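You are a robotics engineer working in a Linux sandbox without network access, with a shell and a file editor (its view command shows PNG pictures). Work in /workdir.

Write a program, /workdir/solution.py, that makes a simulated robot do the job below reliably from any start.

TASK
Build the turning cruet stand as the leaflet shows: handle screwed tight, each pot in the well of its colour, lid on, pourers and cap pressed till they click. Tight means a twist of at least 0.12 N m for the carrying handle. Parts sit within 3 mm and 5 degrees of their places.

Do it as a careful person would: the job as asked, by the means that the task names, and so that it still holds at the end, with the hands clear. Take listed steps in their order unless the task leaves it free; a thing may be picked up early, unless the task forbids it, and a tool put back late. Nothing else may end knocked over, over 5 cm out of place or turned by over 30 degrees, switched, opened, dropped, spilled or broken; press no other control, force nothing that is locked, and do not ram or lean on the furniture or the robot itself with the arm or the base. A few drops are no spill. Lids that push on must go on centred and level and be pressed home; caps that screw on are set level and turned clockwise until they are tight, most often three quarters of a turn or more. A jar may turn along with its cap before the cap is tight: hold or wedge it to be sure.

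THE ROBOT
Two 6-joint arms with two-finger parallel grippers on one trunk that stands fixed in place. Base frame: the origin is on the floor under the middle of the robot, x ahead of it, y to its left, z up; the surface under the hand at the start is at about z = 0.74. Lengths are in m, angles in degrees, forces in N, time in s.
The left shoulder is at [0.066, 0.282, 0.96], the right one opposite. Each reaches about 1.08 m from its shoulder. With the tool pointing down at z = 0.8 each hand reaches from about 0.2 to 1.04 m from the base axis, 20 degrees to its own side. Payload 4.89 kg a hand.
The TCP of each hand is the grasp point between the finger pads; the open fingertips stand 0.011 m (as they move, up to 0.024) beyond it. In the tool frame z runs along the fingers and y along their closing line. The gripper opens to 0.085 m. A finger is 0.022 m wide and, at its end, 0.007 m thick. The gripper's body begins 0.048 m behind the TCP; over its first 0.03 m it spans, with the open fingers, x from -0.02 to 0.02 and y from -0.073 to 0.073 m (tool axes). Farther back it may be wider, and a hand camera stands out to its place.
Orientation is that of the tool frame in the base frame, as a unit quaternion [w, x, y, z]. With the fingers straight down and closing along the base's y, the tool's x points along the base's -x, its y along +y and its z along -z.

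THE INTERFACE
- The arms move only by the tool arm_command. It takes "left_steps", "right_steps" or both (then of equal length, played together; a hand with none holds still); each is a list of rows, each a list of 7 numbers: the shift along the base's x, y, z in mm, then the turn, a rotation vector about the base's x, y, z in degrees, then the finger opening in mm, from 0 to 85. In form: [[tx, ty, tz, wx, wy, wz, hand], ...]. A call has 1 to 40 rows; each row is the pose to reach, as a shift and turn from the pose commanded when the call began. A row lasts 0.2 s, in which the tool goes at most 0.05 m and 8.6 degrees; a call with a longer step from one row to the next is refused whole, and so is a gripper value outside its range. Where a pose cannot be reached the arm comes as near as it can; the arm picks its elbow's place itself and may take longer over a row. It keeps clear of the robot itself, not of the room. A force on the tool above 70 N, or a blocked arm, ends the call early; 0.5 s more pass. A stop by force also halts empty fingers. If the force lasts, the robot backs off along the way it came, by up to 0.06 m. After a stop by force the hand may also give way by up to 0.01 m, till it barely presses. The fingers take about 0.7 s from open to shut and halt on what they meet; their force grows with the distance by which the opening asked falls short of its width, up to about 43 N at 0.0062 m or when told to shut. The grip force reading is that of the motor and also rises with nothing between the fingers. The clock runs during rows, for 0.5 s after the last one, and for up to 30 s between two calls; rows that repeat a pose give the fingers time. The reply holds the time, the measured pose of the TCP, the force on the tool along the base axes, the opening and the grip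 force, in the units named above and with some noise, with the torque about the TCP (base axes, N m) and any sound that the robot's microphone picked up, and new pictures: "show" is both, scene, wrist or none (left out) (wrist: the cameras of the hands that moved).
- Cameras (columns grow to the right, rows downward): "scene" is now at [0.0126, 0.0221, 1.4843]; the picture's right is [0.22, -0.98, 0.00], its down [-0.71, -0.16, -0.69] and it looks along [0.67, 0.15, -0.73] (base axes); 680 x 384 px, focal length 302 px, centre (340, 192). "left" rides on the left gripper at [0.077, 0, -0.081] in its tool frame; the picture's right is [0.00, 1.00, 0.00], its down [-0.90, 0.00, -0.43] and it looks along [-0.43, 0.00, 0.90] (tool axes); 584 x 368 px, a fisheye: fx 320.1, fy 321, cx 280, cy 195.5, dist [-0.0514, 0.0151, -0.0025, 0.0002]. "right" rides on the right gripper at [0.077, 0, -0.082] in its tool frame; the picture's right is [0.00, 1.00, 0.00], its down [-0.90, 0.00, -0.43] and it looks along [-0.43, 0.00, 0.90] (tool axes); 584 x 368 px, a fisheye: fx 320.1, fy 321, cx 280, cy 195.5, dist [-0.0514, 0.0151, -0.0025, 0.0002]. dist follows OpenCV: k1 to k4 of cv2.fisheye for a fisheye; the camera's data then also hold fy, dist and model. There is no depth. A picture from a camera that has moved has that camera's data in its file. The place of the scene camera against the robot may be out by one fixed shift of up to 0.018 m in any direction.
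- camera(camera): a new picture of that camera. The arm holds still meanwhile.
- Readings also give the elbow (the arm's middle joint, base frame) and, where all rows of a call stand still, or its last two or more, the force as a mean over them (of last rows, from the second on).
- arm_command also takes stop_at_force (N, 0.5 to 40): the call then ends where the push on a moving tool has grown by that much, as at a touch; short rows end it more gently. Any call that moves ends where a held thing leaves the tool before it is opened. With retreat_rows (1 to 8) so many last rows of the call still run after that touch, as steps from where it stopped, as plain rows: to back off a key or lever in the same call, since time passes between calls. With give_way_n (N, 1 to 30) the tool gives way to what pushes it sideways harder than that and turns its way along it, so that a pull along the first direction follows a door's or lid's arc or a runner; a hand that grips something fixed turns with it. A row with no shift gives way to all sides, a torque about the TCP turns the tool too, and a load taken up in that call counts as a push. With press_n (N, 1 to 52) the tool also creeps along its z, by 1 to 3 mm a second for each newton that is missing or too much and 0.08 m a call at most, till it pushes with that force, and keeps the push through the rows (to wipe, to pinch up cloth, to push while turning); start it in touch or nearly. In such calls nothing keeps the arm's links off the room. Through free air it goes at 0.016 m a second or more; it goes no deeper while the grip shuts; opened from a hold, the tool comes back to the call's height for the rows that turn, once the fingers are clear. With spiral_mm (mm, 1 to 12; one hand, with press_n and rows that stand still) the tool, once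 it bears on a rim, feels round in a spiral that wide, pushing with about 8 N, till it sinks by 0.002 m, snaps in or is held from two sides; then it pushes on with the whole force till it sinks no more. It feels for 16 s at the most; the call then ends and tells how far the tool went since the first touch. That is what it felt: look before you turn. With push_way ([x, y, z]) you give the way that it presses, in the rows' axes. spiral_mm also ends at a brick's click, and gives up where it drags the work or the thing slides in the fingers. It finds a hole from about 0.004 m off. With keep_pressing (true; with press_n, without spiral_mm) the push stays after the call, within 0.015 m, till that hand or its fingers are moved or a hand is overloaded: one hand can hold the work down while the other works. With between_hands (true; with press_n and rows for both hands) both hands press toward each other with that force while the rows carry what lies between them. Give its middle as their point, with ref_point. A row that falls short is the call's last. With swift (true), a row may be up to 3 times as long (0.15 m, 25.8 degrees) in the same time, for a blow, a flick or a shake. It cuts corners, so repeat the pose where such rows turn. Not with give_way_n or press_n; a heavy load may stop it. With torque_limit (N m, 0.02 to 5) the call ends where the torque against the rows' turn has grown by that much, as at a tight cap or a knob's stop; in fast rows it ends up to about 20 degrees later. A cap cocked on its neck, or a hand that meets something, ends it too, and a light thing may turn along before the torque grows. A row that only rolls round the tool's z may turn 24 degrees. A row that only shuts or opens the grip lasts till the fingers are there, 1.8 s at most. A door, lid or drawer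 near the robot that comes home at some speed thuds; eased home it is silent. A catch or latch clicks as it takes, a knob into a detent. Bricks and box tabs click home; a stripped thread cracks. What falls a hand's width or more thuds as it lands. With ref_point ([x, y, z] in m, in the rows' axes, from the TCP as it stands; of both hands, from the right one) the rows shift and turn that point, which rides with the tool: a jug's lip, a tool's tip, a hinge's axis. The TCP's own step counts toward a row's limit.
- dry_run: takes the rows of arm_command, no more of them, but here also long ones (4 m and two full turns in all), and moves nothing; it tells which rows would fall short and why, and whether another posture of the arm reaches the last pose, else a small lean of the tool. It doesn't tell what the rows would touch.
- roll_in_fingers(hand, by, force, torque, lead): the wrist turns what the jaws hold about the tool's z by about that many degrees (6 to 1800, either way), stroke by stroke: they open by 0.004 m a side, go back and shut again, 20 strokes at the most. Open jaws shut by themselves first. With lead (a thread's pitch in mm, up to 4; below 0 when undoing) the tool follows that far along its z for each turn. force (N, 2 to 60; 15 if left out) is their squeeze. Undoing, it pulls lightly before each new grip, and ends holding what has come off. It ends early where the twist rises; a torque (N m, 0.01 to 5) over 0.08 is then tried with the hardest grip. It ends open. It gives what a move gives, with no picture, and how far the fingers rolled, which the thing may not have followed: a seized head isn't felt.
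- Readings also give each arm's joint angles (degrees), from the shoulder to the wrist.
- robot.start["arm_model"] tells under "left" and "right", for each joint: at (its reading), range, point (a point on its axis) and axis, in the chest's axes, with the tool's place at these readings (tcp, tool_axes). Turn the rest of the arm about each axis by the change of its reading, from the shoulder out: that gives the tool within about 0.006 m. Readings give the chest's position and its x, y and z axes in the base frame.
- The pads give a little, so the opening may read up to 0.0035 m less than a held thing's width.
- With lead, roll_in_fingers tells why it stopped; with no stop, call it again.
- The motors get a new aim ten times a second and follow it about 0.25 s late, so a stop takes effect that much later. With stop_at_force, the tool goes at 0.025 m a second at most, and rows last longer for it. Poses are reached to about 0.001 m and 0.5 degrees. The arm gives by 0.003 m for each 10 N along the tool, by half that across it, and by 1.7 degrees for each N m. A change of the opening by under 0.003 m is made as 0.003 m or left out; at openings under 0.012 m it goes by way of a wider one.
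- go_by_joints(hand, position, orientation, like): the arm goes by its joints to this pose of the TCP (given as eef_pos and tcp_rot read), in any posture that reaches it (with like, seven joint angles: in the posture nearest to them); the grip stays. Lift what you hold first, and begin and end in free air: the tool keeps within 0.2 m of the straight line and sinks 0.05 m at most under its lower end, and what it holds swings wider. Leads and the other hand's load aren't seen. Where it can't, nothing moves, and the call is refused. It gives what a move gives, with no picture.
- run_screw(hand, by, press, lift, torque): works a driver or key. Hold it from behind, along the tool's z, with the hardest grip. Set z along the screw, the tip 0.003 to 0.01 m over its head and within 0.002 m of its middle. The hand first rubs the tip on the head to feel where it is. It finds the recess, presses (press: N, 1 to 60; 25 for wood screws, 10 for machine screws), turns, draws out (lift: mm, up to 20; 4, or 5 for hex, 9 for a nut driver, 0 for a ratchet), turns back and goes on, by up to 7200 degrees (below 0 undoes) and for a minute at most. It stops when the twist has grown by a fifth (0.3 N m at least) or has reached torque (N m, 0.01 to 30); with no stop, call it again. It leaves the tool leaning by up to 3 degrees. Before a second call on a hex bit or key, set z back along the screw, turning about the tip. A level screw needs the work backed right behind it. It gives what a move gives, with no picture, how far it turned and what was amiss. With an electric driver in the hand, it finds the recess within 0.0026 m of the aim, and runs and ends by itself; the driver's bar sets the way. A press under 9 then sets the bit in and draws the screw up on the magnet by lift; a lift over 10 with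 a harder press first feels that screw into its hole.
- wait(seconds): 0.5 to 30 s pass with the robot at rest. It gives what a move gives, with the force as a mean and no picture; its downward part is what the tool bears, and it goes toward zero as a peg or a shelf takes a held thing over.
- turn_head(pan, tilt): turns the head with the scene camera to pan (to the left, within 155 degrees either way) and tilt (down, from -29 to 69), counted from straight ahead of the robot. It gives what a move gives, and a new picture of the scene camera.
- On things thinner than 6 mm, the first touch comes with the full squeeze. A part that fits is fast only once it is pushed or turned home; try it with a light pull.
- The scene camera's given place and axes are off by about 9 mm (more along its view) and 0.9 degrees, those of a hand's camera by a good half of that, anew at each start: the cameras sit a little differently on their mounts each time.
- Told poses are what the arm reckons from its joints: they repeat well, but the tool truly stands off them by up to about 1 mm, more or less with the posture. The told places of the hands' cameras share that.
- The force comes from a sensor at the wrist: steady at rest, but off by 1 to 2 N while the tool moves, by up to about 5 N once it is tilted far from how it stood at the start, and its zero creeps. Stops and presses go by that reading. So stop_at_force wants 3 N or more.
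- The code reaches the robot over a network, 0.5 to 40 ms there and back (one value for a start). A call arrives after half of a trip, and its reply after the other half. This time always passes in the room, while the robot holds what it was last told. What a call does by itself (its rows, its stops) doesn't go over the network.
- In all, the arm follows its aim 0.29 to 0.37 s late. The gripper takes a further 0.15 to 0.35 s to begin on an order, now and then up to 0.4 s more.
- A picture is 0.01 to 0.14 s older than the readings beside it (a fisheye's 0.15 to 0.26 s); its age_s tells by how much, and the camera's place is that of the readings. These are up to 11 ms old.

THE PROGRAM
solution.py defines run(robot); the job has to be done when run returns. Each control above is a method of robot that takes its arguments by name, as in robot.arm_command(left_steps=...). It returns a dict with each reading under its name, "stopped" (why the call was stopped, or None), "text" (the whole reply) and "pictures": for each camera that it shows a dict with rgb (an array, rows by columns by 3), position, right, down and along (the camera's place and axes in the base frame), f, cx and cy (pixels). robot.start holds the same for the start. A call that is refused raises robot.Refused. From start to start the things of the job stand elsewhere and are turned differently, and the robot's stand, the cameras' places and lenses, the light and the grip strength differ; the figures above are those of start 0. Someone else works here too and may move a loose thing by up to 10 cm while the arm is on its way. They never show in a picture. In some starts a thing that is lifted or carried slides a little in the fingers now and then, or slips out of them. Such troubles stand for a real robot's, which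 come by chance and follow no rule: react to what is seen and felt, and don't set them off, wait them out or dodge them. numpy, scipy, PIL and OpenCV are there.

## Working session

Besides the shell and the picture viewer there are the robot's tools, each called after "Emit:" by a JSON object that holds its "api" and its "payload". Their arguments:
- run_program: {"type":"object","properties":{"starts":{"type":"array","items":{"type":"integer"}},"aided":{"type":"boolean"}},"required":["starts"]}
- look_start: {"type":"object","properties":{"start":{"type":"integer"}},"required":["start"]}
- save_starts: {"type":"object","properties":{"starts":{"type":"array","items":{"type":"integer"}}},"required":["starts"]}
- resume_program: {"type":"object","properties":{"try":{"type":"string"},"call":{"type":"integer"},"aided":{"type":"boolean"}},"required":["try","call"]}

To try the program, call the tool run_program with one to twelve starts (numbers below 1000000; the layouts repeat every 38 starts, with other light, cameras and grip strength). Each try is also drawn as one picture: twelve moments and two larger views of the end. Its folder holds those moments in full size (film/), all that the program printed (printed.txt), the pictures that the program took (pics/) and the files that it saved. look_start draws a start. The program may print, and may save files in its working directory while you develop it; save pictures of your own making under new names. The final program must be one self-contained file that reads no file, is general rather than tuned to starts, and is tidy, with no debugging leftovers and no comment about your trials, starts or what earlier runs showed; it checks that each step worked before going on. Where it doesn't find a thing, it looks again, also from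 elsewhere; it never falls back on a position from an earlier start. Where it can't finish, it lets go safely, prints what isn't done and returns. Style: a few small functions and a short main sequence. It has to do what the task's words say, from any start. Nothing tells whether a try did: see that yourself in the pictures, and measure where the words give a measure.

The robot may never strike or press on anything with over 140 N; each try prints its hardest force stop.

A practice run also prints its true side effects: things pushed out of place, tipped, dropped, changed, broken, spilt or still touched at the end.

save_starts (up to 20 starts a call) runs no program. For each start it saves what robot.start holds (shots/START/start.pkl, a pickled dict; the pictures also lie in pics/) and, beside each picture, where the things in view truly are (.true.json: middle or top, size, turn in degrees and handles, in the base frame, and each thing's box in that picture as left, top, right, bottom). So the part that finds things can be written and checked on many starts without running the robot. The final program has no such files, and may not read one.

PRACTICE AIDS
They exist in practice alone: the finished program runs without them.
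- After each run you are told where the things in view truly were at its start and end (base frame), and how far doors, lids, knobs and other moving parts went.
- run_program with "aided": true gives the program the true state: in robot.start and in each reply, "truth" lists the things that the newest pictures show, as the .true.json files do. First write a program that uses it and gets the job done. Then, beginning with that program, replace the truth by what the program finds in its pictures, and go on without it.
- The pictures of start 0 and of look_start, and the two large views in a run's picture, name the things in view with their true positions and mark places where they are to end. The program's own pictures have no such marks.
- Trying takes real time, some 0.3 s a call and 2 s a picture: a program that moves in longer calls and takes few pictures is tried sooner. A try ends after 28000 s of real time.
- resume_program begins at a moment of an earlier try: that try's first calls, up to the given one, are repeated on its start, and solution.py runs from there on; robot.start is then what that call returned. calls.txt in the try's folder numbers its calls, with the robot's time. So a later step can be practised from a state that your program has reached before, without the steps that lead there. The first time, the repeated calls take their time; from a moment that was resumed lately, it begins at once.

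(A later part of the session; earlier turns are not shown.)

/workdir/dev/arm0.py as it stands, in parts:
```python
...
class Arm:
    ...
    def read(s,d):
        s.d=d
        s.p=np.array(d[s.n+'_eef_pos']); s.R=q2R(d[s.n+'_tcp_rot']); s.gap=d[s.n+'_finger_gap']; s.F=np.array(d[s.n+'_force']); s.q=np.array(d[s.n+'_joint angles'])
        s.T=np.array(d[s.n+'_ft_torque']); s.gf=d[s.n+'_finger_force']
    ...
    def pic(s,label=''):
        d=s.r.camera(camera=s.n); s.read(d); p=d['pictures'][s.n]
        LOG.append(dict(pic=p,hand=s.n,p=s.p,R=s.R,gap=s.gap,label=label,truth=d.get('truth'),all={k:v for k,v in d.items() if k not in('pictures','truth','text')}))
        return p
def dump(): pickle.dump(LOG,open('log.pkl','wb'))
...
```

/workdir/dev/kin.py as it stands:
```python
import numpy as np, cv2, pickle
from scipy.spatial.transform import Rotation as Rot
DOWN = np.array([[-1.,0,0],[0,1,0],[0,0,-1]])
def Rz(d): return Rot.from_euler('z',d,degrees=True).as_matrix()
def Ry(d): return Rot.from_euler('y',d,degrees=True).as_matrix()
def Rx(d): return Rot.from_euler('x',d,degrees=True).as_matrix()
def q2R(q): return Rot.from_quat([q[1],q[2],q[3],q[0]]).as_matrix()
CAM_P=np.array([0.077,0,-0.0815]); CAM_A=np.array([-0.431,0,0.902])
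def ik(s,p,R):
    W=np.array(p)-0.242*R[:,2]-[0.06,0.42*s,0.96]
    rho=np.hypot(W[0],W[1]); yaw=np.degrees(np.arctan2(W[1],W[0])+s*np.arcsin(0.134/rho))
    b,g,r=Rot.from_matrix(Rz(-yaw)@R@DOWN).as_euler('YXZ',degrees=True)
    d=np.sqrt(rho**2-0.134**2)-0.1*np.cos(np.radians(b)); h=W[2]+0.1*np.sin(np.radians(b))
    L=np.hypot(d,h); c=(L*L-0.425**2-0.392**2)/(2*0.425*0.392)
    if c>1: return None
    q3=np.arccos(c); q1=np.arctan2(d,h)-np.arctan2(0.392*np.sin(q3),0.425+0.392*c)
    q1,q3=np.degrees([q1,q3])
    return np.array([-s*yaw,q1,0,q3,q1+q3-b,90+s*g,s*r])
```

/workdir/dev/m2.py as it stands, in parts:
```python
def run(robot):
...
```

Emit:
{"api": "run_program", "payload": {"starts": [0], "aided": true}}

```text
start 0: the program crashed; ended at 5 s after 3 calls; force stops 0; side effects: none; picture: runs/005_start0/film.png
truly, at the start (base frame, m): iron foot middle [0.729, 0.167, 0.793], turned 88.0 degrees; bearing ring middle [0.585, 0.251, 0.757], turned 156.0 degrees; bamboo turntable middle [0.662, 0.481, 0.772], turned -180.0 degrees; soy sauce cruet middle [0.795, -0.115, 0.791], turned 27.0 degrees; vinegar cruet middle [0.863, -0.018, 0.762], turned 88.0 degrees; chilli pot middle [0.709, -0.131, 0.773], turned 21.0 degrees; chilli pot lid middle [0.664, 0.015, 0.767], turned 171.0 degrees; toothpick holder middle [0.63, -0.128, 0.781], turned -3.0 degrees; carrying handle middle [0.484, 0.417, 0.765], turned -10.0 degrees; steel pourer middle [0.584, 0.173, 0.764], turned -35.0 degrees; steel pourer middle [0.564, -0.056, 0.764], turned 6.0 degrees; toothpick cap middle [0.566, 0.111, 0.761], turned -17.0 degrees; yellow t-shirt middle [0.616, -0.262, 0.752], its own corners (two of the hem, then the upper outer ends) [[0.491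, -0.191, 0.742], [0.504, -0.188, 0.752], [0.592, -0.272, 0.756], [0.597, -0.288, 0.745]], the middle of its top edge [0.518, -0.333, 0.749], 25% lying open; blue board middle [0.628, 0.205, 0.753], turned -90.0 degrees; cruet stand leaflet middle [0.918, 0.54, 0.873], turned -90.0 degrees
truly, at the end (base frame, m): iron foot middle [0.729, 0.167, 0.793], turned 88.0 degrees; bearing ring middle [0.585, 0.251, 0.757], turned 156.0 degrees; bamboo turntable middle [0.662, 0.481, 0.772], turned -180.0 degrees; soy sauce cruet middle [0.795, -0.115, 0.791], turned 27.0 degrees; vinegar cruet middle [0.863, -0.018, 0.762], turned 88.0 degrees; chilli pot middle [0.709, -0.131, 0.773], turned 21.0 degrees; chilli pot lid middle [0.664, 0.015, 0.767], turned 171.0 degrees; toothpick holder middle [0.63, -0.128, 0.781], turned -3.0 degrees; carrying handle middle [0.484, 0.417, 0.765], turned -10.0 degrees; steel pourer middle [0.584, 0.173, 0.764], turned -35.0 degrees; steel pourer middle [0.564, -0.056, 0.764], turned 6.0 degrees; toothpick cap middle [0.566, 0.111, 0.761], turned -17.0 degrees; blue board middle [0.628, 0.205, 0.753], turned -90.0 degrees; yellow t-shirt middle [0.616, -0.262, 0.752], its own corners (two of the hem, then the upper outer ends) [[0.491, -0.191, 0.742], [0.504, -0.188, 0.752], [0.592, -0.272, 0.756], [0.597, -0.288, 0.745]], the middle of its top edge [0.518, -0.333, 0.749], 25% lying open; cruet stand leaflet middle [0.918, 0.54, 0.873], turned -90.0 degrees
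Traceback (most recent call last):
  File "solution.py", line 71, in run
    L.look(C['bearing ring'],0.2,R,'cal')
    ~~~~~~^^^^^^^^^^^^^^^^^^^^^^^^^^^^^^^
  File "solution.py", line 54, in look
    return s.pic(label)
           ~~~~~^^^^^^^
  File "solution.py", line 56, in pic
    d=s.r.camera(camera=s.n); s.read(d); p=d['pictures'][s.n]
                              ~~~~~~^^^
  File "solution.py", line 27, in read
    s.p=np.array(d[s.n+'_eef_pos']); s.R=q2R(d[s.n+'_tcp_rot']); s.gap=d[s.n+'_finger_gap']; s.F=np.array(d[s.n+'_force']); s.q=np.array(d[s.n+'_joint angles'])
                 ~^^^^^^^^^^^^^^^^
KeyError: 'left_eef_pos'
```

```bash
cd /workdir; sed -i "s/d=s.r.camera(camera=s.n); s.read(d); p=/d=s.r.camera(camera=s.n); p=/; s/all={k:v for k,v in d.items() if k not in('pictures','truth','text')}/q=s.q/" dev/arm0.py; cat dev/kin.py dev/arm0.py dev/m2.py > solution.py
```

```text
(no output)
```

Emit:
{"api": "run_program", "payload": {"starts": [0], "aided": true}}

```text
start 0: the program ran to its end; ended at 213 s after 143 calls; force stops 3, the hardest at 91 N; side effects: none; picture: runs/006_start0/film.png
truly, at the start (base frame, m): iron foot middle [0.729, 0.167, 0.793], turned 88.0 degrees; bearing ring middle [0.585, 0.251, 0.757], turned 156.0 degrees; bamboo turntable middle [0.662, 0.481, 0.772], turned -180.0 degrees; soy sauce cruet middle [0.795, -0.115, 0.791], turned 27.0 degrees; vinegar cruet middle [0.863, -0.018, 0.762], turned 88.0 degrees; chilli pot middle [0.709, -0.131, 0.773], turned 21.0 degrees; chilli pot lid middle [0.664, 0.015, 0.767], turned 171.0 degrees; toothpick holder middle [0.63, -0.128, 0.781], turned -3.0 degrees; carrying handle middle [0.484, 0.417, 0.765], turned -10.0 degrees; steel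 pourer middle [0.584, 0.173, 0.764], turned -35.0 degrees; steel pourer middle [0.564, -0.056, 0.764], turned 6.0 degrees; toothpick cap middle [0.566, 0.111, 0.761], turned -17.0 degrees; yellow t-shirt middle [0.616, -0.262, 0.752], its own corners (two of the hem, then the upper outer ends) [[0.491, -0.191, 0.742], [0.504, -0.188, 0.752], [0.592, -0.272, 0.756], [0.597, -0.288, 0.745]], the middle of its top edge [0.518, -0.333, 0.749], 25% lying open; blue board middle [0.628, 0.205, 0.753], turned -90.0 degrees; cruet stand leaflet middle [0.918, 0.54, 0.873], turned -90.0 degrees
truly, at the end (base frame, m): iron foot middle [0.729, 0.167, 0.793], turned 88.0 degrees; bearing ring middle [0.585, 0.251, 0.757], turned 156.0 degrees; bamboo turntable middle [0.662, 0.481, 0.772], turned -180.0 degrees; soy sauce cruet middle [0.795, -0.115, 0.791], turned 26.0 degrees; vinegar cruet middle [0.863, -0.018, 0.762], turned 88.0 degrees; chilli pot middle [0.709, -0.132, 0.773], turned 21.0 degrees; chilli pot lid middle [0.667, 0.015, 0.767], turned 169.0 degrees; toothpick holder middle [0.63, -0.128, 0.781], turned -7.0 degrees; carrying handle middle [0.485, 0.422, 0.765], turned 63.0 degrees; steel pourer middle [0.585, 0.172, 0.764], turned -44.0 degrees; steel pourer middle [0.573, -0.055, 0.765], turned 9.0 degrees; toothpick cap middle [0.571, 0.103, 0.761], turned -7.0 degrees; blue board middle [0.628, 0.205, 0.753], turned -90.0 degrees; yellow t-shirt middle [0.616, -0.262, 0.752], its own corners (two of the hem, then the upper outer ends) [[0.491, -0.191, 0.742], [0.504, -0.188, 0.752], [0.592, -0.272, 0.756], [0.597, -0.288, 0.745]], the middle of its top edge [0.518, -0.333, 0.749], 25% lying open
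off left [-0.7  0.7  0.4] 0.24
off left [ 0.9 -0.3 -0.7] 0.37
off left [-0.3  0.3  0.9] 0.23
off left [-0.7  0.2  0.5] 0.26
off left [ 0.4 -0.5 -0.5] 0.16
off left [-0.4  0.6 -0.3] 0.22
off left [ 0.1  1.2 -0.1] 0.41
off left [-0.2  0.4  0.2] 0.57
off right [0.1 0.  0.1] 0.44
off right [-0.1 -0.6  0.2] 0.42
off right [0.2 0.8 0.3] 0.36
off right [ 0.  -0.3  0.6] 0.43
grip 26 0.0331 41.6 [-0.1 -0.3  0.2]
off right [ 0.3 -0.3 -0.3] 0.57
stopped stopped in row 8 (left hand): the force on the tool passed its limit at 79 N (the readings are from after the stop) (hand on the other arm); the commanded pose is now the measured one
off right [  7.8 -18.4  11.9] 11.39
stopped stopped in row 6 (left hand): the force on the tool passed its limit at 75 N (the readings are from after the stop) (hand on the other arm); the commanded pose is now the measured one
off right [  5.2 -10.3  71.6] 10.37
grip 50 0.0499 0.1 [-1.  -3.8  3.7]
off right [  4.   -9.2 -15.1] 4.93
stopped stopped in row 5 (left hand): the force on the tool passed its limit at 91 N (the readings are from after the stop) (hand on the other arm); the commanded pose is now the measured one
off right [-43.9  36.1   4.2] 5.39
off right [-3.2  3.4 -0.9] 0.78
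grip 6 0.0156 36.7 [-0.3 -0.5  0.3]
off left [ 16.4  25.4 -19.1] 8.17
off right [-0.2  0.1  0.2] 0.43
off right [0.  0.4 3.3] 0.28
grip 30 0.0305 0.0 [-0.2  0.  -0.1]
off right [-0.1 -0.8 -3.6] 0.62
grip 24 0.0319 42.1 [ 0.3  0.  -0.1]
off right [0.  0.1 0.5] 0.61
off right [ 0.8 -0.4 -0.4] 0.2
grip 48 0.0485 0.0 [-0.3  0.2 -0.2]
grip 40 0.0473 41.8 [-0.4 -0.1 -0.2]
off left [ 1.1  0.5 -0.3] 0.16
off left [-1.   0.3 -0.4] 0.5
grip 64 0.0643 0.0 [-0.3  0.   0.3]
off right [-0.7  0.5 -0.1] 0.26
off right [ 0.  -0.1 -0.3] 0.56
off right [0.3 0.2 0.6] 0.47
grip 18 0.0252 41.9 [-0.2 -0.1  0.3]
off right [ 0.3 -0.8 -0.2] 0.34
off right [-0.7  0.2 -0.2] 0.52
off right [-0.1 -0.1  0.3] 0.43
grip 42 0.0425 0.0 [0.  0.3 0.1]
off right [-0.1 -0.1  0. ] 0.47
```

```bash
cd /workdir; cat > dev/lg.py <<'E'
import pickle,cv2,numpy as np,sys
def load(run): return pickle.load(open(f'/workdir/runs/{run}/log.pkl','rb'))
def montage(ims,cols,out):
    h=max(i.shape[0] for i in ims);w=max(i.shape[1] for i in ims)
    M=np.zeros((h*((len(ims)+cols-1)//cols),w*cols,3),np.uint8)
    for k,i in enumerate(ims): M[k//cols*h:k//cols*h+i.shape[0],k%cols*w:k%cols*w+i.shape[1]]=i
    cv2.imwrite(out,M)
def im(e,sc=1,txt='',crop=None):
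    i=cv2.rotate(e['pic']['rgb'][:,:,::-1].copy(),cv2.ROTATE_180)
    if crop: i=i[crop[1]:crop[3],crop[0]:crop[2]]
    i=cv2.resize(i,None,fx=sc,fy=sc,interpolation=cv2.INTER_CUBIC if sc>1 else cv2.INTER_AREA)
    cv2.putText(i,txt+' '+e['label'],(4,14),0,0.45,(0,255,255),1); return i
E
python3 - <<'E'
import sys; sys.path.insert(0,'dev')
from lg import *
from kin import *
L=load('006_start0')
for k,e in enumerate(L):
    p=e['pic']; Rc=np.array([p['right'],p['down'],p['along']]).T
    if k%4==0: print(k,e['label'],e['hand'],np.round(e['R'].T@(p['position']-e['p'])*1000,2),np.round(Rot.from_matrix(e['R'].T@Rc).as_euler('ZYX',degrees=True),2),p['age_s'])
ks=[k for k,e in enumerate(L) if e['label'].split()[0] in('side','below','tt','foot','handle','pourer')]
montage([im(L[k],1,str(k),(100,0,500,368)) for k in ks],4,'/tmp/a.png')
E
```

```text
0 cal left [ 76.5    0.61 -81.4 ] [ 8.990e+01 -6.000e-02 -2.556e+01] 0.221
4 cal left [ 77.38  -0.4  -81.33] [ 9.001e+01  8.000e-02 -2.546e+01] 0.232
8 cal left [ 76.87  -0.94 -81.03] [ 8.990e+01 -2.000e-02 -2.544e+01] 0.239
12 handle top left [ 76.45   0.69 -81.51] [ 8.994e+01  2.000e-02 -2.558e+01] 0.24
16 cal right [ 78.1   0.4 -81.1] [ 89.92   0.   -25.54] 0.22
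20 cal right [ 76.03  -0.87 -81.64] [ 8.994e+01  7.000e-02 -2.534e+01] 0.223
24 cal right [ 75.84   0.53 -80.98] [ 9.000e+01 -3.000e-02 -2.542e+01] 0.225
28 side toothpick cap left [ 77.21   0.89 -81.61] [ 9.009e+01  9.000e-02 -2.555e+01] 0.214
32 side chilli pot lid left [ 77.5    1.18 -81.46] [ 9.011e+01 -2.000e-02 -2.556e+01] 0.233
36 side toothpick holder left [ 77.23   0.7  -81.44] [ 9.000e+01  6.000e-02 -2.555e+01] 0.224
40 side chilli pot left [ 77.06   0.88 -81.59] [ 90.1    0.16 -25.53] 0.237
44 side soy sauce cruet left [ 77.26   0.65 -81.66] [ 90.07   0.16 -25.56] 0.222
```

View /tmp/a.png

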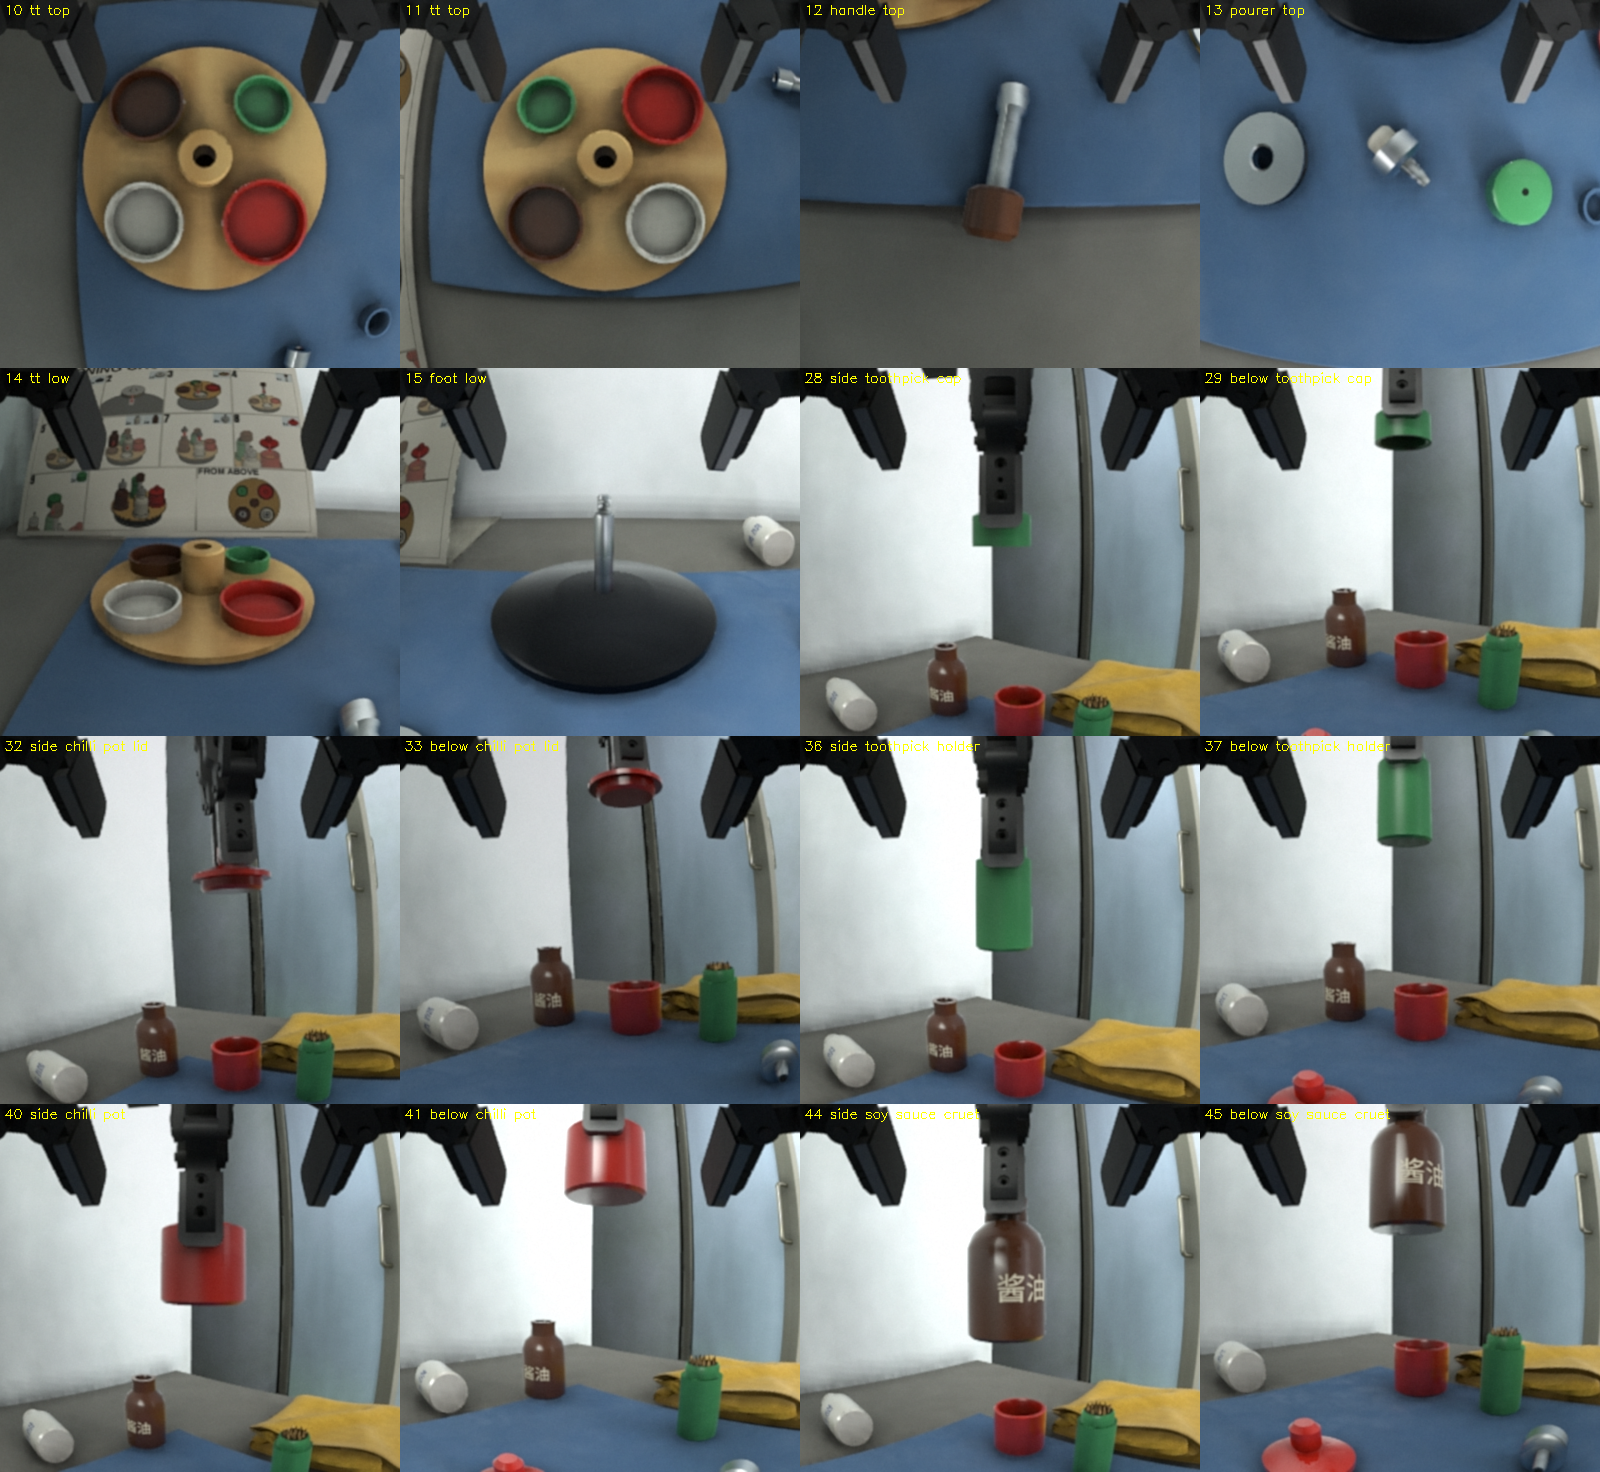

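```bash
cd /workdir; python3 - <<'E'
import sys; sys.path.insert(0,'dev')
from lg import *
L=load('006_start0')
ks=[k for k,e in enumerate(L) if e['label'].split()[0] in('pre','held')][2:]
montage([im(L[k],1,str(k),(110,0,510,240)) for k in ks],4,'/tmp/a.png')
E
```

```text
(no output)
```

View /tmp/a.png

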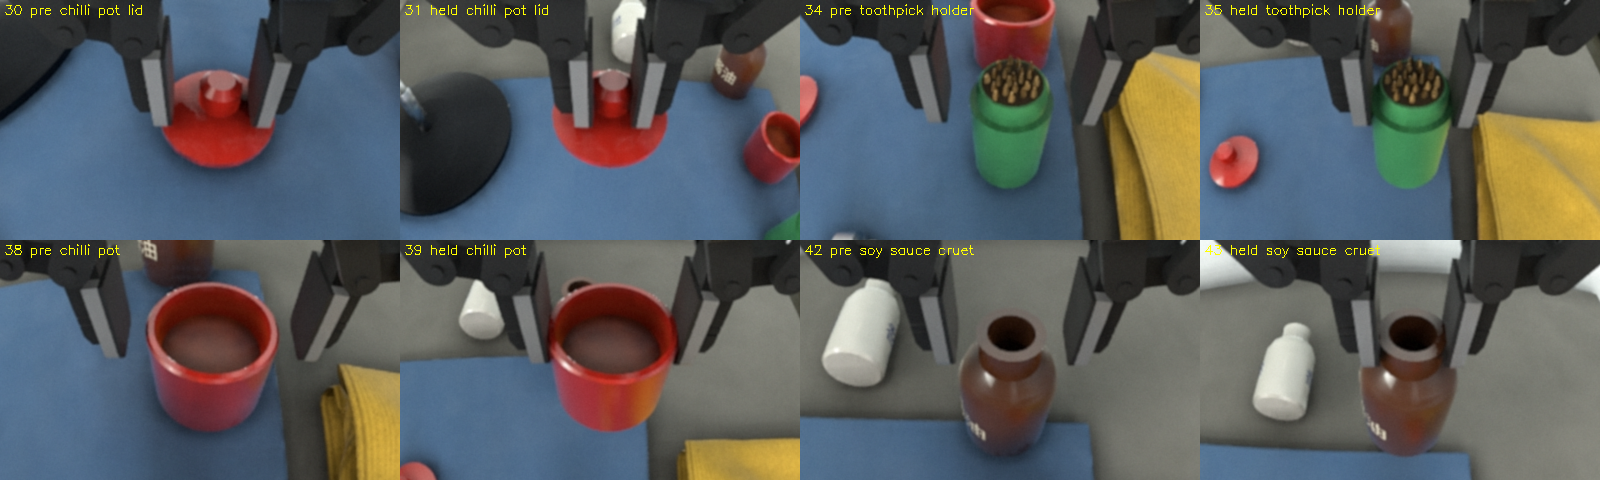

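```bash
mkdir -p /workdir/src; cd /workdir; cat > src/a_geo.py <<'E'
import itertools

import cv2
import numpy as np
from scipy.spatial.transform import Rotation

MM = 0.001
X, Y, Z = np.eye(3)
DOWN = np.diag([-1.0, 1.0, -1.0])


# ---------------------------------------------------------------- poses (4 x 4 matrices)

def unit(v):
    return v / np.maximum(np.linalg.norm(v, axis=-1, keepdims=True), 1e-12)


def turn(axis, degrees):
    return Rotation.from_rotvec(np.radians(degrees) * unit(np.asarray(axis, float))).as_matrix()


def pose(place=(0, 0, 0), axes=np.eye(3)):
    frame = np.eye(4)
    frame[:3, :3], frame[:3, 3] = axes, place
    return frame


def inverse(frame):
    return pose(-frame[:3, :3].T @ frame[:3, 3], frame[:3, :3].T)


def apply(frame, points):
    return np.asarray(points) @ frame[:3, :3].T + frame[:3, 3]


def shifted(frame, by):
    return pose(frame[:3, 3] + by, frame[:3, :3])


def nudged(frame, step):
    """The frame shifted by step[:3] and turned about its own origin by the rotation vector step[3:]."""
    return pose(frame[:3, 3] + step[:3], Rotation.from_rotvec(step[3:]).as_matrix() @ frame[:3, :3])


def angle(a, b):
    return np.degrees(np.arccos(np.clip(np.sum(unit(a) * unit(b), axis=-1), -1, 1)))


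def swing(a, b):
    """The least rotation that takes direction a to direction b."""
    axis = np.cross(a, b)
    if np.linalg.norm(axis) < 1e-9:
        axis = np.cross(a, X if abs(a[0]) < 0.9 else Y)
    return turn(axis, angle(a, b))


def heading(degrees):
    return np.array([np.cos(np.radians(degrees)), np.sin(np.radians(degrees)), 0.0])

E
cat > src/b_shape.py <<'E'

# ---------------------------------------------------------------- the parts' shapes

class Shape:
    """A solid made of turned profiles, each given as (x, y) of its axis and its outline in mm.

    An outline runs from the bottom round the outside to the top, as (radius, height) corners;
    a word among them sets the colour of the faces that follow.
    """

    def __init__(self, *profiles):
        faces, self.colours, corners = [], [], []
        for axis, outline in profiles:
            last, first = None, len(faces)
            for item in outline:
                if isinstance(item, str):
                    colour = item
                    continue
                if last is not None:
                    faces.append([*axis, *last, *item])
                    self.colours.append(colour)
                last = item
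            corners += [(i, i + 1) for i in range(first, len(faces) - 1)]
        faces = np.array(faces, float) * MM
        self.axis, self.start, self.run = faces[:, :2], faces[:, 2:4], faces[:, 4:] - faces[:, 2:4]
        self.length = np.linalg.norm(self.run, axis=1)
        self.normal = unit(self.run[:, ::-1] * [1, -1])
        self.radius, self.height = faces[:, [2, 4]].max(), faces[:, [3, 5]].max()
        self.middle = np.array([0, 0, self.height / 2])
        self.bound = np.hypot(self.radius, self.height / 2)
        self.rims = self.sample_rims(corners)
        self.skin, self.skin_normal, self.skin_face = self.sample_skin()

    def on_face(self, face, along, bearing):
        """Points and normals of the given faces."""
        r, z = (self.start[face] + along[:, None] * self.run[face]).T
        out = np.stack([np.cos(bearing), np.sin(bearing)], 1)
        return (np.c_[self.axis[face] + r[:, None] * out, z],
                np.c_[self.normal[face, :1] * out, self.normal[face, 1]])

    def sample_rims(self, corners):
        rows = []
        for a, b in corners:
            count = int(np.clip(self.start[b, 0] * 2 * np.pi / (2 * MM), 16, 72))
            bend = self.run[a, 0] * self.run[b, 1] - self.run[a, 1] * self.run[b, 0]
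            sharp = self.normal[a] @ self.normal[b] < 0.6 or self.colours[a] != self.colours[b]
            rows += [(a, b, 2 * np.pi * k / count, bend > 0, sharp) for k in range(count)]
        a, b, bearing, convex, sharp = (np.array(column) for column in zip(*rows))
        points, before = self.on_face(a, np.ones(len(a)), bearing)
        after = self.on_face(b, np.zeros(len(b)), bearing)[1]
        tangent = np.c_[-np.sin(bearing), np.cos(bearing), 0 * bearing]
        return points, tangent, before, after, convex, sharp, a, b

    def sample_skin(self):
        area = 2 * np.pi * (self.start[:, 0] + self.run[:, 0] / 2) * self.length
        spacing = max(2.5 * MM, np.sqrt(area.sum() / 700))
        counts = np.ceil(area / spacing ** 2).astype(int) + 3
        face = np.repeat(np.arange(len(area)), counts)
        along = np.concatenate([(np.arange(n) + 0.5) / n for n in counts])
        return (*self.on_face(face, along, 2.39996 * np.arange(len(face))), face)

    def hit(self, eye, rays):
        """For each ray from the eye: at what multiple of its length it meets the solid, and on which face."""
        slope = rays[:, :2] / np.where(np.abs(rays[:, 2:]) < 1e-7, 1e-7, rays[:, 2:])
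        rise = self.start[:, 1] - eye[2]
        ax, ay = (eye[i] - self.axis[:, i] + slope[:, i, None] * rise for i in (0, 1))
        bx, by = (slope[:, i, None] * self.run[:, 1] for i in (0, 1))
        a = bx * bx + by * by - self.run[:, 0] ** 2
        b = ax * bx + ay * by - self.start[:, 0] * self.run[:, 0]
        c = ax * ax + ay * ay - self.start[:, 0] ** 2
        best = np.full(a.shape, np.inf)
        with np.errstate(all='ignore'):
            root = np.sqrt(b * b - a * c)
            for along in ((-b - root) / a, (-b + root) / a):
                far = (rise + along * self.run[:, 1]) / rays[:, 2:]
                best = np.where((along >= 0) & (along <= 1) & (far > 0) & (far < best), far, best)
        return best.min(1), best.argmin(1)

    def contour(self, eye):
        """The edges that the eye sees: points, tangents, outward normals, faces, and which are outlines."""
        points, tangent, before, after, convex, sharp, a, b = self.rims
        sees_a, sees_b = (np.sum(n * (eye - points), 1) > 0 for n in (before, after))
        outline = convex & (sees_a != sees_b)
        use = outline | (sharp & sees_a & sees_b)
        rims = (points[use], tangent[use], unit(before + after)[use], np.where(sees_a, a, b)[use], outline[use])

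        offset = eye[:2] - self.axis
        with np.errstate(all='ignore'):
            lean = self.normal[:, 1] * (eye[2] - self.start[:, 1]) / self.normal[:, 0]
            spread = np.arccos((self.start[:, 0] - lean) / np.linalg.norm(offset, axis=1))
        counts = np.where(np.isfinite(spread) & (self.normal[:, 0] > 0), np.ceil(self.length / (2 * MM)), 0).astype(int)
        face = np.tile(np.repeat(np.arange(len(counts)), counts), 2)
        along = np.tile(np.concatenate([(np.arange(n) + 0.5) / max(n, 1) for n in counts]), 2)
        bearing = np.arctan2(offset[face, 1], offset[face, 0]) + np.repeat([1, -1], len(face) // 2) * spread[face]
        points, normal = self.on_face(face, along, bearing)
        tangent = unit(self.on_face(face, along + 1, bearing)[0] - points)
        sides = (points, tangent, normal, face, np.ones(len(face), bool))

        edges = [np.concatenate(pair) for pair in zip(rims, sides)]
        seen = self.hit(eye, edges[0] + 0.3 * MM * edges[2] - eye)[0] > 1
        return [column[seen] for column in edges]

E
cat > src/c_models.py <<'E'

def cup(colour, outer, inner, floor, rim):
    return [colour, (0, floor - 1), (outer, floor - 1), (outer, rim), (inner, rim), (inner, floor), (0, floor)]


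def cruet(colour):
    return Shape(((0, 0), [colour, (0, 0), (20.5, 0), (22, 1.5), (22, 52), (19, 60), (12, 66), (12, 74), (13, 75), (13, 78),
                           (8.5, 78), 'dark', (8.5, 60), (0, 60)]))


WELLS = {'pot': (39.0, 39.0), 'holder': (-39.0, 39.0), 'soy': (-39.0, -39.0), 'vinegar': (39.0, -39.0)}
SHAPES = {
    'foot': Shape(((0, 0), ['dark', (0, 0), (75, 0), (75, 5), (28, 14), (6, 14), 'steel', (6, 68), (4, 68), (4, 81), (0, 81)])),
    'ring': Shape(((0, 0), ['steel', (7, 0), (26, 0), (26, 10), (7, 10), (7, 0)])),
    'turntable': Shape(((0, 0), ['bamboo', (7, 0), (86, 0), (86, 8), (15, 8), (15, 40), (7, 40), (7, 0)]),
                       (WELLS['pot'], cup('red', 28, 25, 9, 18)), (WELLS['holder'], cup('green', 20, 17, 9, 18)),
                       (WELLS['soy'], cup('brown', 26, 23, 9, 18)), (WELLS['vinegar'], cup('white', 26, 23, 9, 18))),
    'handle': Shape(((0, 0), ['steel', (0, 0), (8, 0), (8, 14), (6, 16), (6, 58), 'brown', (12, 58), (15, 61), (15, 81), (12, 84), (0, 84)])),
    'holder': Shape(((0, 0), ['green', (0, 0), (15, 0), (16, 1), (16, 46), (14.5, 46), (14.5, 54), (13, 54), 'picks', (0, 59)])),
    'pot': Shape(((0, 0), ['red', (0, 0), (23, 0), (24, 1), (24, 42), (20.5, 42), (20.5, 25), 'brown', (0, 25)])),
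    'soy': cruet('brown'),
    'vinegar': cruet('white'),
    'pourer': Shape(((0, 0), ['cork', (0, 0), (7, 0), (8, 1), (8, 9), 'steel', (12.5, 9), (12.5, 20), (4, 22), (3, 36), (0, 36)])),
    'lid': Shape(((0, 0), ['red', (0, 0), (18, 0), (20, 7), (24, 7), (24, 10), (8, 16), (8, 27), (5, 30), (0, 30)])),
    'cap': Shape(((0, 0), ['green', (0, 16), (15, 16), (15, 0), (17, 0), (17, 19), (2, 19), 'dark', (0, 19)])),
}

E
cat > src/d_view.py <<'E'

# ---------------------------------------------------------------- pictures and the fit of shapes to them

def fingertip(gap):
    """How far the fingertips stand beyond the TCP at this opening."""
    return 0.024 - 0.013 * (min(gap, 0.085) / 0.085) ** 2.4


def finger_boxes(gap):
    """Boxes in the tool frame round the fingers and their links, as (low corner, high corner)."""
    tip, half = fingertip(gap), gap / 2
    boxes = [([-0.0125, half - 0.001, -0.03], [0.0125, half + 0.009, tip + 0.001]),
             ([-0.009, half, -0.03], [0.009, half + 0.017, tip - 0.002]),
             ([-0.02, half - 0.004, -0.08], [0.02, 0.075, tip - 0.036])]
    return np.array(boxes + [([a[0], -b[1], a[2]], [b[0], -a[1], b[2]]) for a, b in boxes])


class View:
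    """One picture of a hand's camera, with the hand's pose and opening at that time."""

    def __init__(self, picture, tool, gap, mount):
        self.tool, self.gap, self.mount = tool, gap, mount
        self.focal, self.centre = np.array([picture['f'], picture['fy']]), np.array([picture['cx'], picture['cy']])
        self.bend = np.array(picture['dist'])
        self.rgb = np.asarray(picture['rgb'])
        self.size = np.array(self.rgb.shape[1::-1])
        self.lab = cv2.cvtColor(self.rgb.astype(np.float32) / 255, cv2.COLOR_RGB2Lab)

    @property
    def camera(self):
        return self.tool @ self.mount

    def pixels(self, points):
        local = apply(inverse(self.camera), points)
        off = np.maximum(np.hypot(local[..., 0], local[..., 1]), 1e-9)
        theta = np.arctan2(off, local[..., 2])
        bent = theta * np.polyval([*self.bend[::-1], 1], theta ** 2)
        return self.centre + self.focal * local[..., :2] * (bent / off)[..., None]

    def rays(self, pixels):
        flat = (np.asarray(pixels, float) - self.centre) / self.focal
        theta = bent = np.maximum(np.linalg.norm(flat, axis=-1), 1e-9)
        for _ in range(6):
            theta = bent / np.polyval([*self.bend[::-1], 1], theta ** 2)
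        local = np.concatenate([flat * (np.sin(theta) / bent)[..., None], np.cos(theta)[..., None]], -1)
        return local @ self.camera[:3, :3].T

    def shows(self, points, others=()):
        """Which points are in the picture, hidden neither by the fingers nor by the other (shape, pose) pairs."""
        pixels, eye = self.pixels(points), self.camera[:3, 3]
        seen = np.all((pixels > 6) & (pixels < self.size - 7), -1)
        seen &= np.linalg.norm(pixels - self.centre, axis=-1) < 310
        rays = apply(inverse(self.tool), points) - self.mount[:3, 3] + 1e-12
        for box in finger_boxes(self.gap):
            near, far = np.sort((box - self.mount[:3, 3])[:, None] / rays, axis=0)
            seen &= near.max(-1) > np.minimum(far.min(-1), 1)
        for shape, frame in others:
            to_middle = apply(frame, shape.middle) - eye
            close = seen & (np.linalg.norm(np.cross(unit(points - eye), to_middle), axis=-1) < shape.bound)
            if close.any():
                seen[close] = shape.hit(apply(inverse(frame), eye), (points[close] - eye) @ frame[:3, :3])[0] > 0.99
        return seen


def sample(image, pixels):
    grid = np.asarray(pixels, np.float32).reshape(len(pixels), -1, 2)
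    values = cv2.remap(image, grid, None, cv2.INTER_LINEAR, borderMode=cv2.BORDER_REPLICATE)
    return values.reshape(*pixels.shape[:-1], -1)


def find_edges(view, shape, frame, reach, others=()):
    """Matches the shape's edges to the picture's, within about reach pixels.

    Returns the edge points, how their pixels move across the edge as they shift, the pixel misses and weights.
    """
    points, tangent, normal, face, outline = shape.contour(apply(inverse(frame), view.camera[:3, 3]))
    points, tangent = apply(frame, points), tangent @ frame[:3, :3].T
    seen = view.shows(points, others)
    points, tangent, outline = points[seen], tangent[seen], outline[seen]
    if not len(points):
        return points, points, np.zeros(0), np.zeros(0)
    pixels = view.pixels(points)
    rates = (view.pixels(points[:, None] + 1e-5 * np.eye(3)) - pixels[:, None]) / 1e-5
    along = unit(np.einsum('ni,nij->nj', tangent, rates))
    across = along[:, ::-1] * [1, -1]
    steps = np.arange(-np.ceil(2 * reach) - 2, np.ceil(2 * reach) + 2.1, 0.5)
    line = pixels[:, None] + steps[:, None] * across[:, None]
    colours = sum(sample(view.lab, line + k * along[:, None]) for k in (-1.2, 0, 1.2)) / 3
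    change = np.linalg.norm((colours[:, 3:] - colours[:, :-3]) * [0.8, 1, 1], axis=2)
    left, mid, right = change[:, :-2], change[:, 1:-1], change[:, 2:]
    offsets = steps[1:-4] + 0.75
    merit = np.where((mid >= left) & (mid > right), np.sqrt(mid) * np.exp(-0.5 * (offsets / reach) ** 2), 0)
    pick = np.arange(len(points)), merit.argmax(1)
    miss = offsets[pick[1]] + 0.25 * (right - left)[pick] / np.maximum((2 * mid - left - right)[pick], 1e-6)
    weight = np.clip((mid[pick] - 1.5) / 6, 0, 1) * (merit[pick] > 0) * np.where(outline, 1, 0.5)
    return points, np.einsum('nij,nj->ni', rates, across), np.where(weight > 0, miss, 0), weight

E
cat > dev/vis.py <<'E'
import sys,pickle,glob
sys.path.insert(0,'/workdir/dev')
for f in sorted(glob.glob('/workdir/src/[a-d]_*.py')): exec(compile(open(f).read(),f,'exec'))
from lg import *
NAME={'iron foot':'foot','bearing ring':'ring','bamboo turntable':'turntable','soy sauce cruet':'soy','vinegar cruet':'vinegar','chilli pot':'pot','chilli pot lid':'lid','toothpick holder':'holder','carrying handle':'handle','steel pourer':'pourer','toothpick cap':'cap'}
M0=pose([0.077,0,-0.0815],Rotation.from_euler('ZYX',[90,0,-25.5],degrees=True).as_matrix())
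def campose(p):
    return pose(p['position'],Rotation.from_matrix(np.array([p['right'],p['down'],p['along']]).T).as_matrix())
def draw(view,items,sc=2,rgb=None):
    i=cv2.resize(view.rgb[:,:,::-1].copy(),None,fx=sc,fy=sc,interpolation=cv2.INTER_CUBIC)
    for shape,frame in items:
        P,T,N,F,O=shape.contour(apply(inverse(frame),view.camera[:3,3])); P=apply(frame,P)
        s=view.shows(P,[x for x in items if x[1] is not frame])
        for (u,v),o in zip((view.pixels(P[s])+0.5)*sc-0.5,O[s]):
            u,v=int(round(u)),int(round(v))
            i[max(v,0):v+1+(sc>2),max(u,0):u+1+(sc>2)]=(0,255,255) if o else (255,0,255)
    return cv2.rotate(i,cv2.ROTATE_180)
E
cat > dev/cal1.py <<'E'
from vis import *
L=load('006_start0')
def tp(n,c,yaw=0): return [SHAPES[n],pose([c[0],c[1],0.752],turn(Z,yaw))]
def ba(es,objs,mode,reaches=(6,6,5,4,3,2,2,1.5,1.5,1.2,1.2),mount=None):
    mount=M0.copy() if mount is None else mount
    V=[View(e['pic'],campose(e['pic'])@inverse(M0) if mode=='cam' else pose(e['p'],e['R']),e['gap'],mount) for e in es]
    for reach in reaches:
        n=6+6*len(objs); H=np.zeros((n,n)); g=np.zeros(n); res=[]
        for v in V:
            v.mount=mount; rr=[]
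            for k,(s,f) in enumerate(objs):
                P,J,m,w=find_edges(v,s,f,reach,[o for o in objs if o[1] is not f])
                if len(P)<5: continue
                w=w/(1+(m/(0.4*reach))**2)
                Jt=J@v.tool[:3,:3]; Pt=apply(inverse(v.tool),P)-mount[:3,3]
                A=np.c_[-Jt,-np.cross(Pt,Jt),J,np.cross(P-f[:3,3],J)]
                idx=np.r_[0:6,6+6*k:12+6*k]
                H[np.ix_(idx,idx)]+=A.T@(A*w[:,None]); g[idx]+=A.T@(w*m); rr.append(np.c_[m,w])
            rr=np.concatenate(rr); res.append(np.sqrt(np.average(rr[:,0]**2,weights=rr[:,1])))
        pr=np.r_[[1e4]*3,[1e3]*3,np.tile([1e3,1e3,1e12,1e10,1e10,10],len(objs))]
        if reach<2: pr[8::6]=1e7
        d=np.linalg.solve(H+np.diag(pr),g)
        mount=nudged(mount,d[:6])
        for k,o in enumerate(objs): o[1]=nudged(o[1],d[6+6*k:12+6*k])
    for v in V: v.mount=mount
    print(mode,np.round(res,2),np.round((mount[:3,3]-M0[:3,3])*1000,2),np.round(Rotation.from_matrix(mount[:3,:3]@M0[:3,:3].T).as_rotvec(degrees=True),2))
    print([list(np.round(o[1][:3,3]*1000,1).tolist()) for o in objs])
    return V,mount
if __name__=='__main__':
  out={}
  for mode in('tcp','cam'):
    objs=[tp('ring',(.585,.251)),tp('foot',(.729,.167)),tp('turntable',(.662,.481),-180),tp('cap',(.566,.111)),tp('lid',(.664,.015))]
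    V,m=ba(L[0:15],objs,mode); out[mode,'left']=m
    objs2=[tp('ring',(.585,.251)),tp('foot',(.729,.167)),tp('cap',(.566,.111)),tp('lid',(.664,.015)),tp('pot',(.709,-.131)),tp('holder',(.63,-.128)),tp('soy',(.795,-.115))]
    V2,m=ba(L[16:26],objs2,mode); out[mode,'right']=m
  pickle.dump(out,open('/workdir/dev/mount0.pkl','wb'))
  montage([draw(V[1],objs,1.5),draw(V[10],objs,1.5),draw(V2[0],objs2,1.5),draw(V2[3],objs2,1.5)],2,'/tmp/a.png')
E
cd dev; time python3 cal1.py
```

```text
tcp [0.51 0.46 0.53 0.5  0.53 0.5  0.5  0.48 0.61 0.5  0.59 0.52 0.55 0.5
 0.52] [ 9.91 -0.81 -6.25] [-0.16  0.11 -0.44]
[[585.2, 252.0, 751.4], [729.1, 167.3, 752.6], [661.1, 481.4, 751.2], [566.4, 111.1, 750.3], [664.2, 15.7, 750.5]]
tcp [0.55 0.43 0.44 0.46 0.48 0.4  0.44 0.39 0.47 0.46] [0.   7.18 4.31] [-0.07 -0.28 -0.19]
[[585.6, 253.6, 751.9], [729.3, 167.3, 753.7], [565.8, 111.8, 751.0], [663.4, 15.3, 751.9], [707.8, -132.0, 751.6], [628.5, -127.9, 752.5], [794.9, -115.9, 751.7]]
cam [0.51 0.46 0.51 0.46 0.56 0.46 0.51 0.49 0.62 0.5  0.67 0.52 0.6  0.48
 0.53] [10.14 -0.9  -6.38] [-0.16  0.06 -0.4 ]
[[585.9, 252.7, 751.5], [729.8, 167.9, 752.7], [661.7, 482.0, 751.3], [567.1, 111.7, 750.4], [664.8, 16.6, 750.9]]
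cam [0.47 0.42 0.52 0.45 0.52 0.39 0.42 0.4  0.43 0.42] [-0.18  6.69  4.08] [-0.03 -0.23 -0.42]
[[583.6, 253.3, 751.8], [727.7, 167.9, 753.8], [564.5, 111.7, 750.7], [662.5, 15.6, 751.9], [707.6, -131.4, 751.6], [628.2, -127.7, 752.4], [794.4, -114.7, 751.9]]
real	0m11.912s
user	0m11.402s
sys	0m0.371s
```

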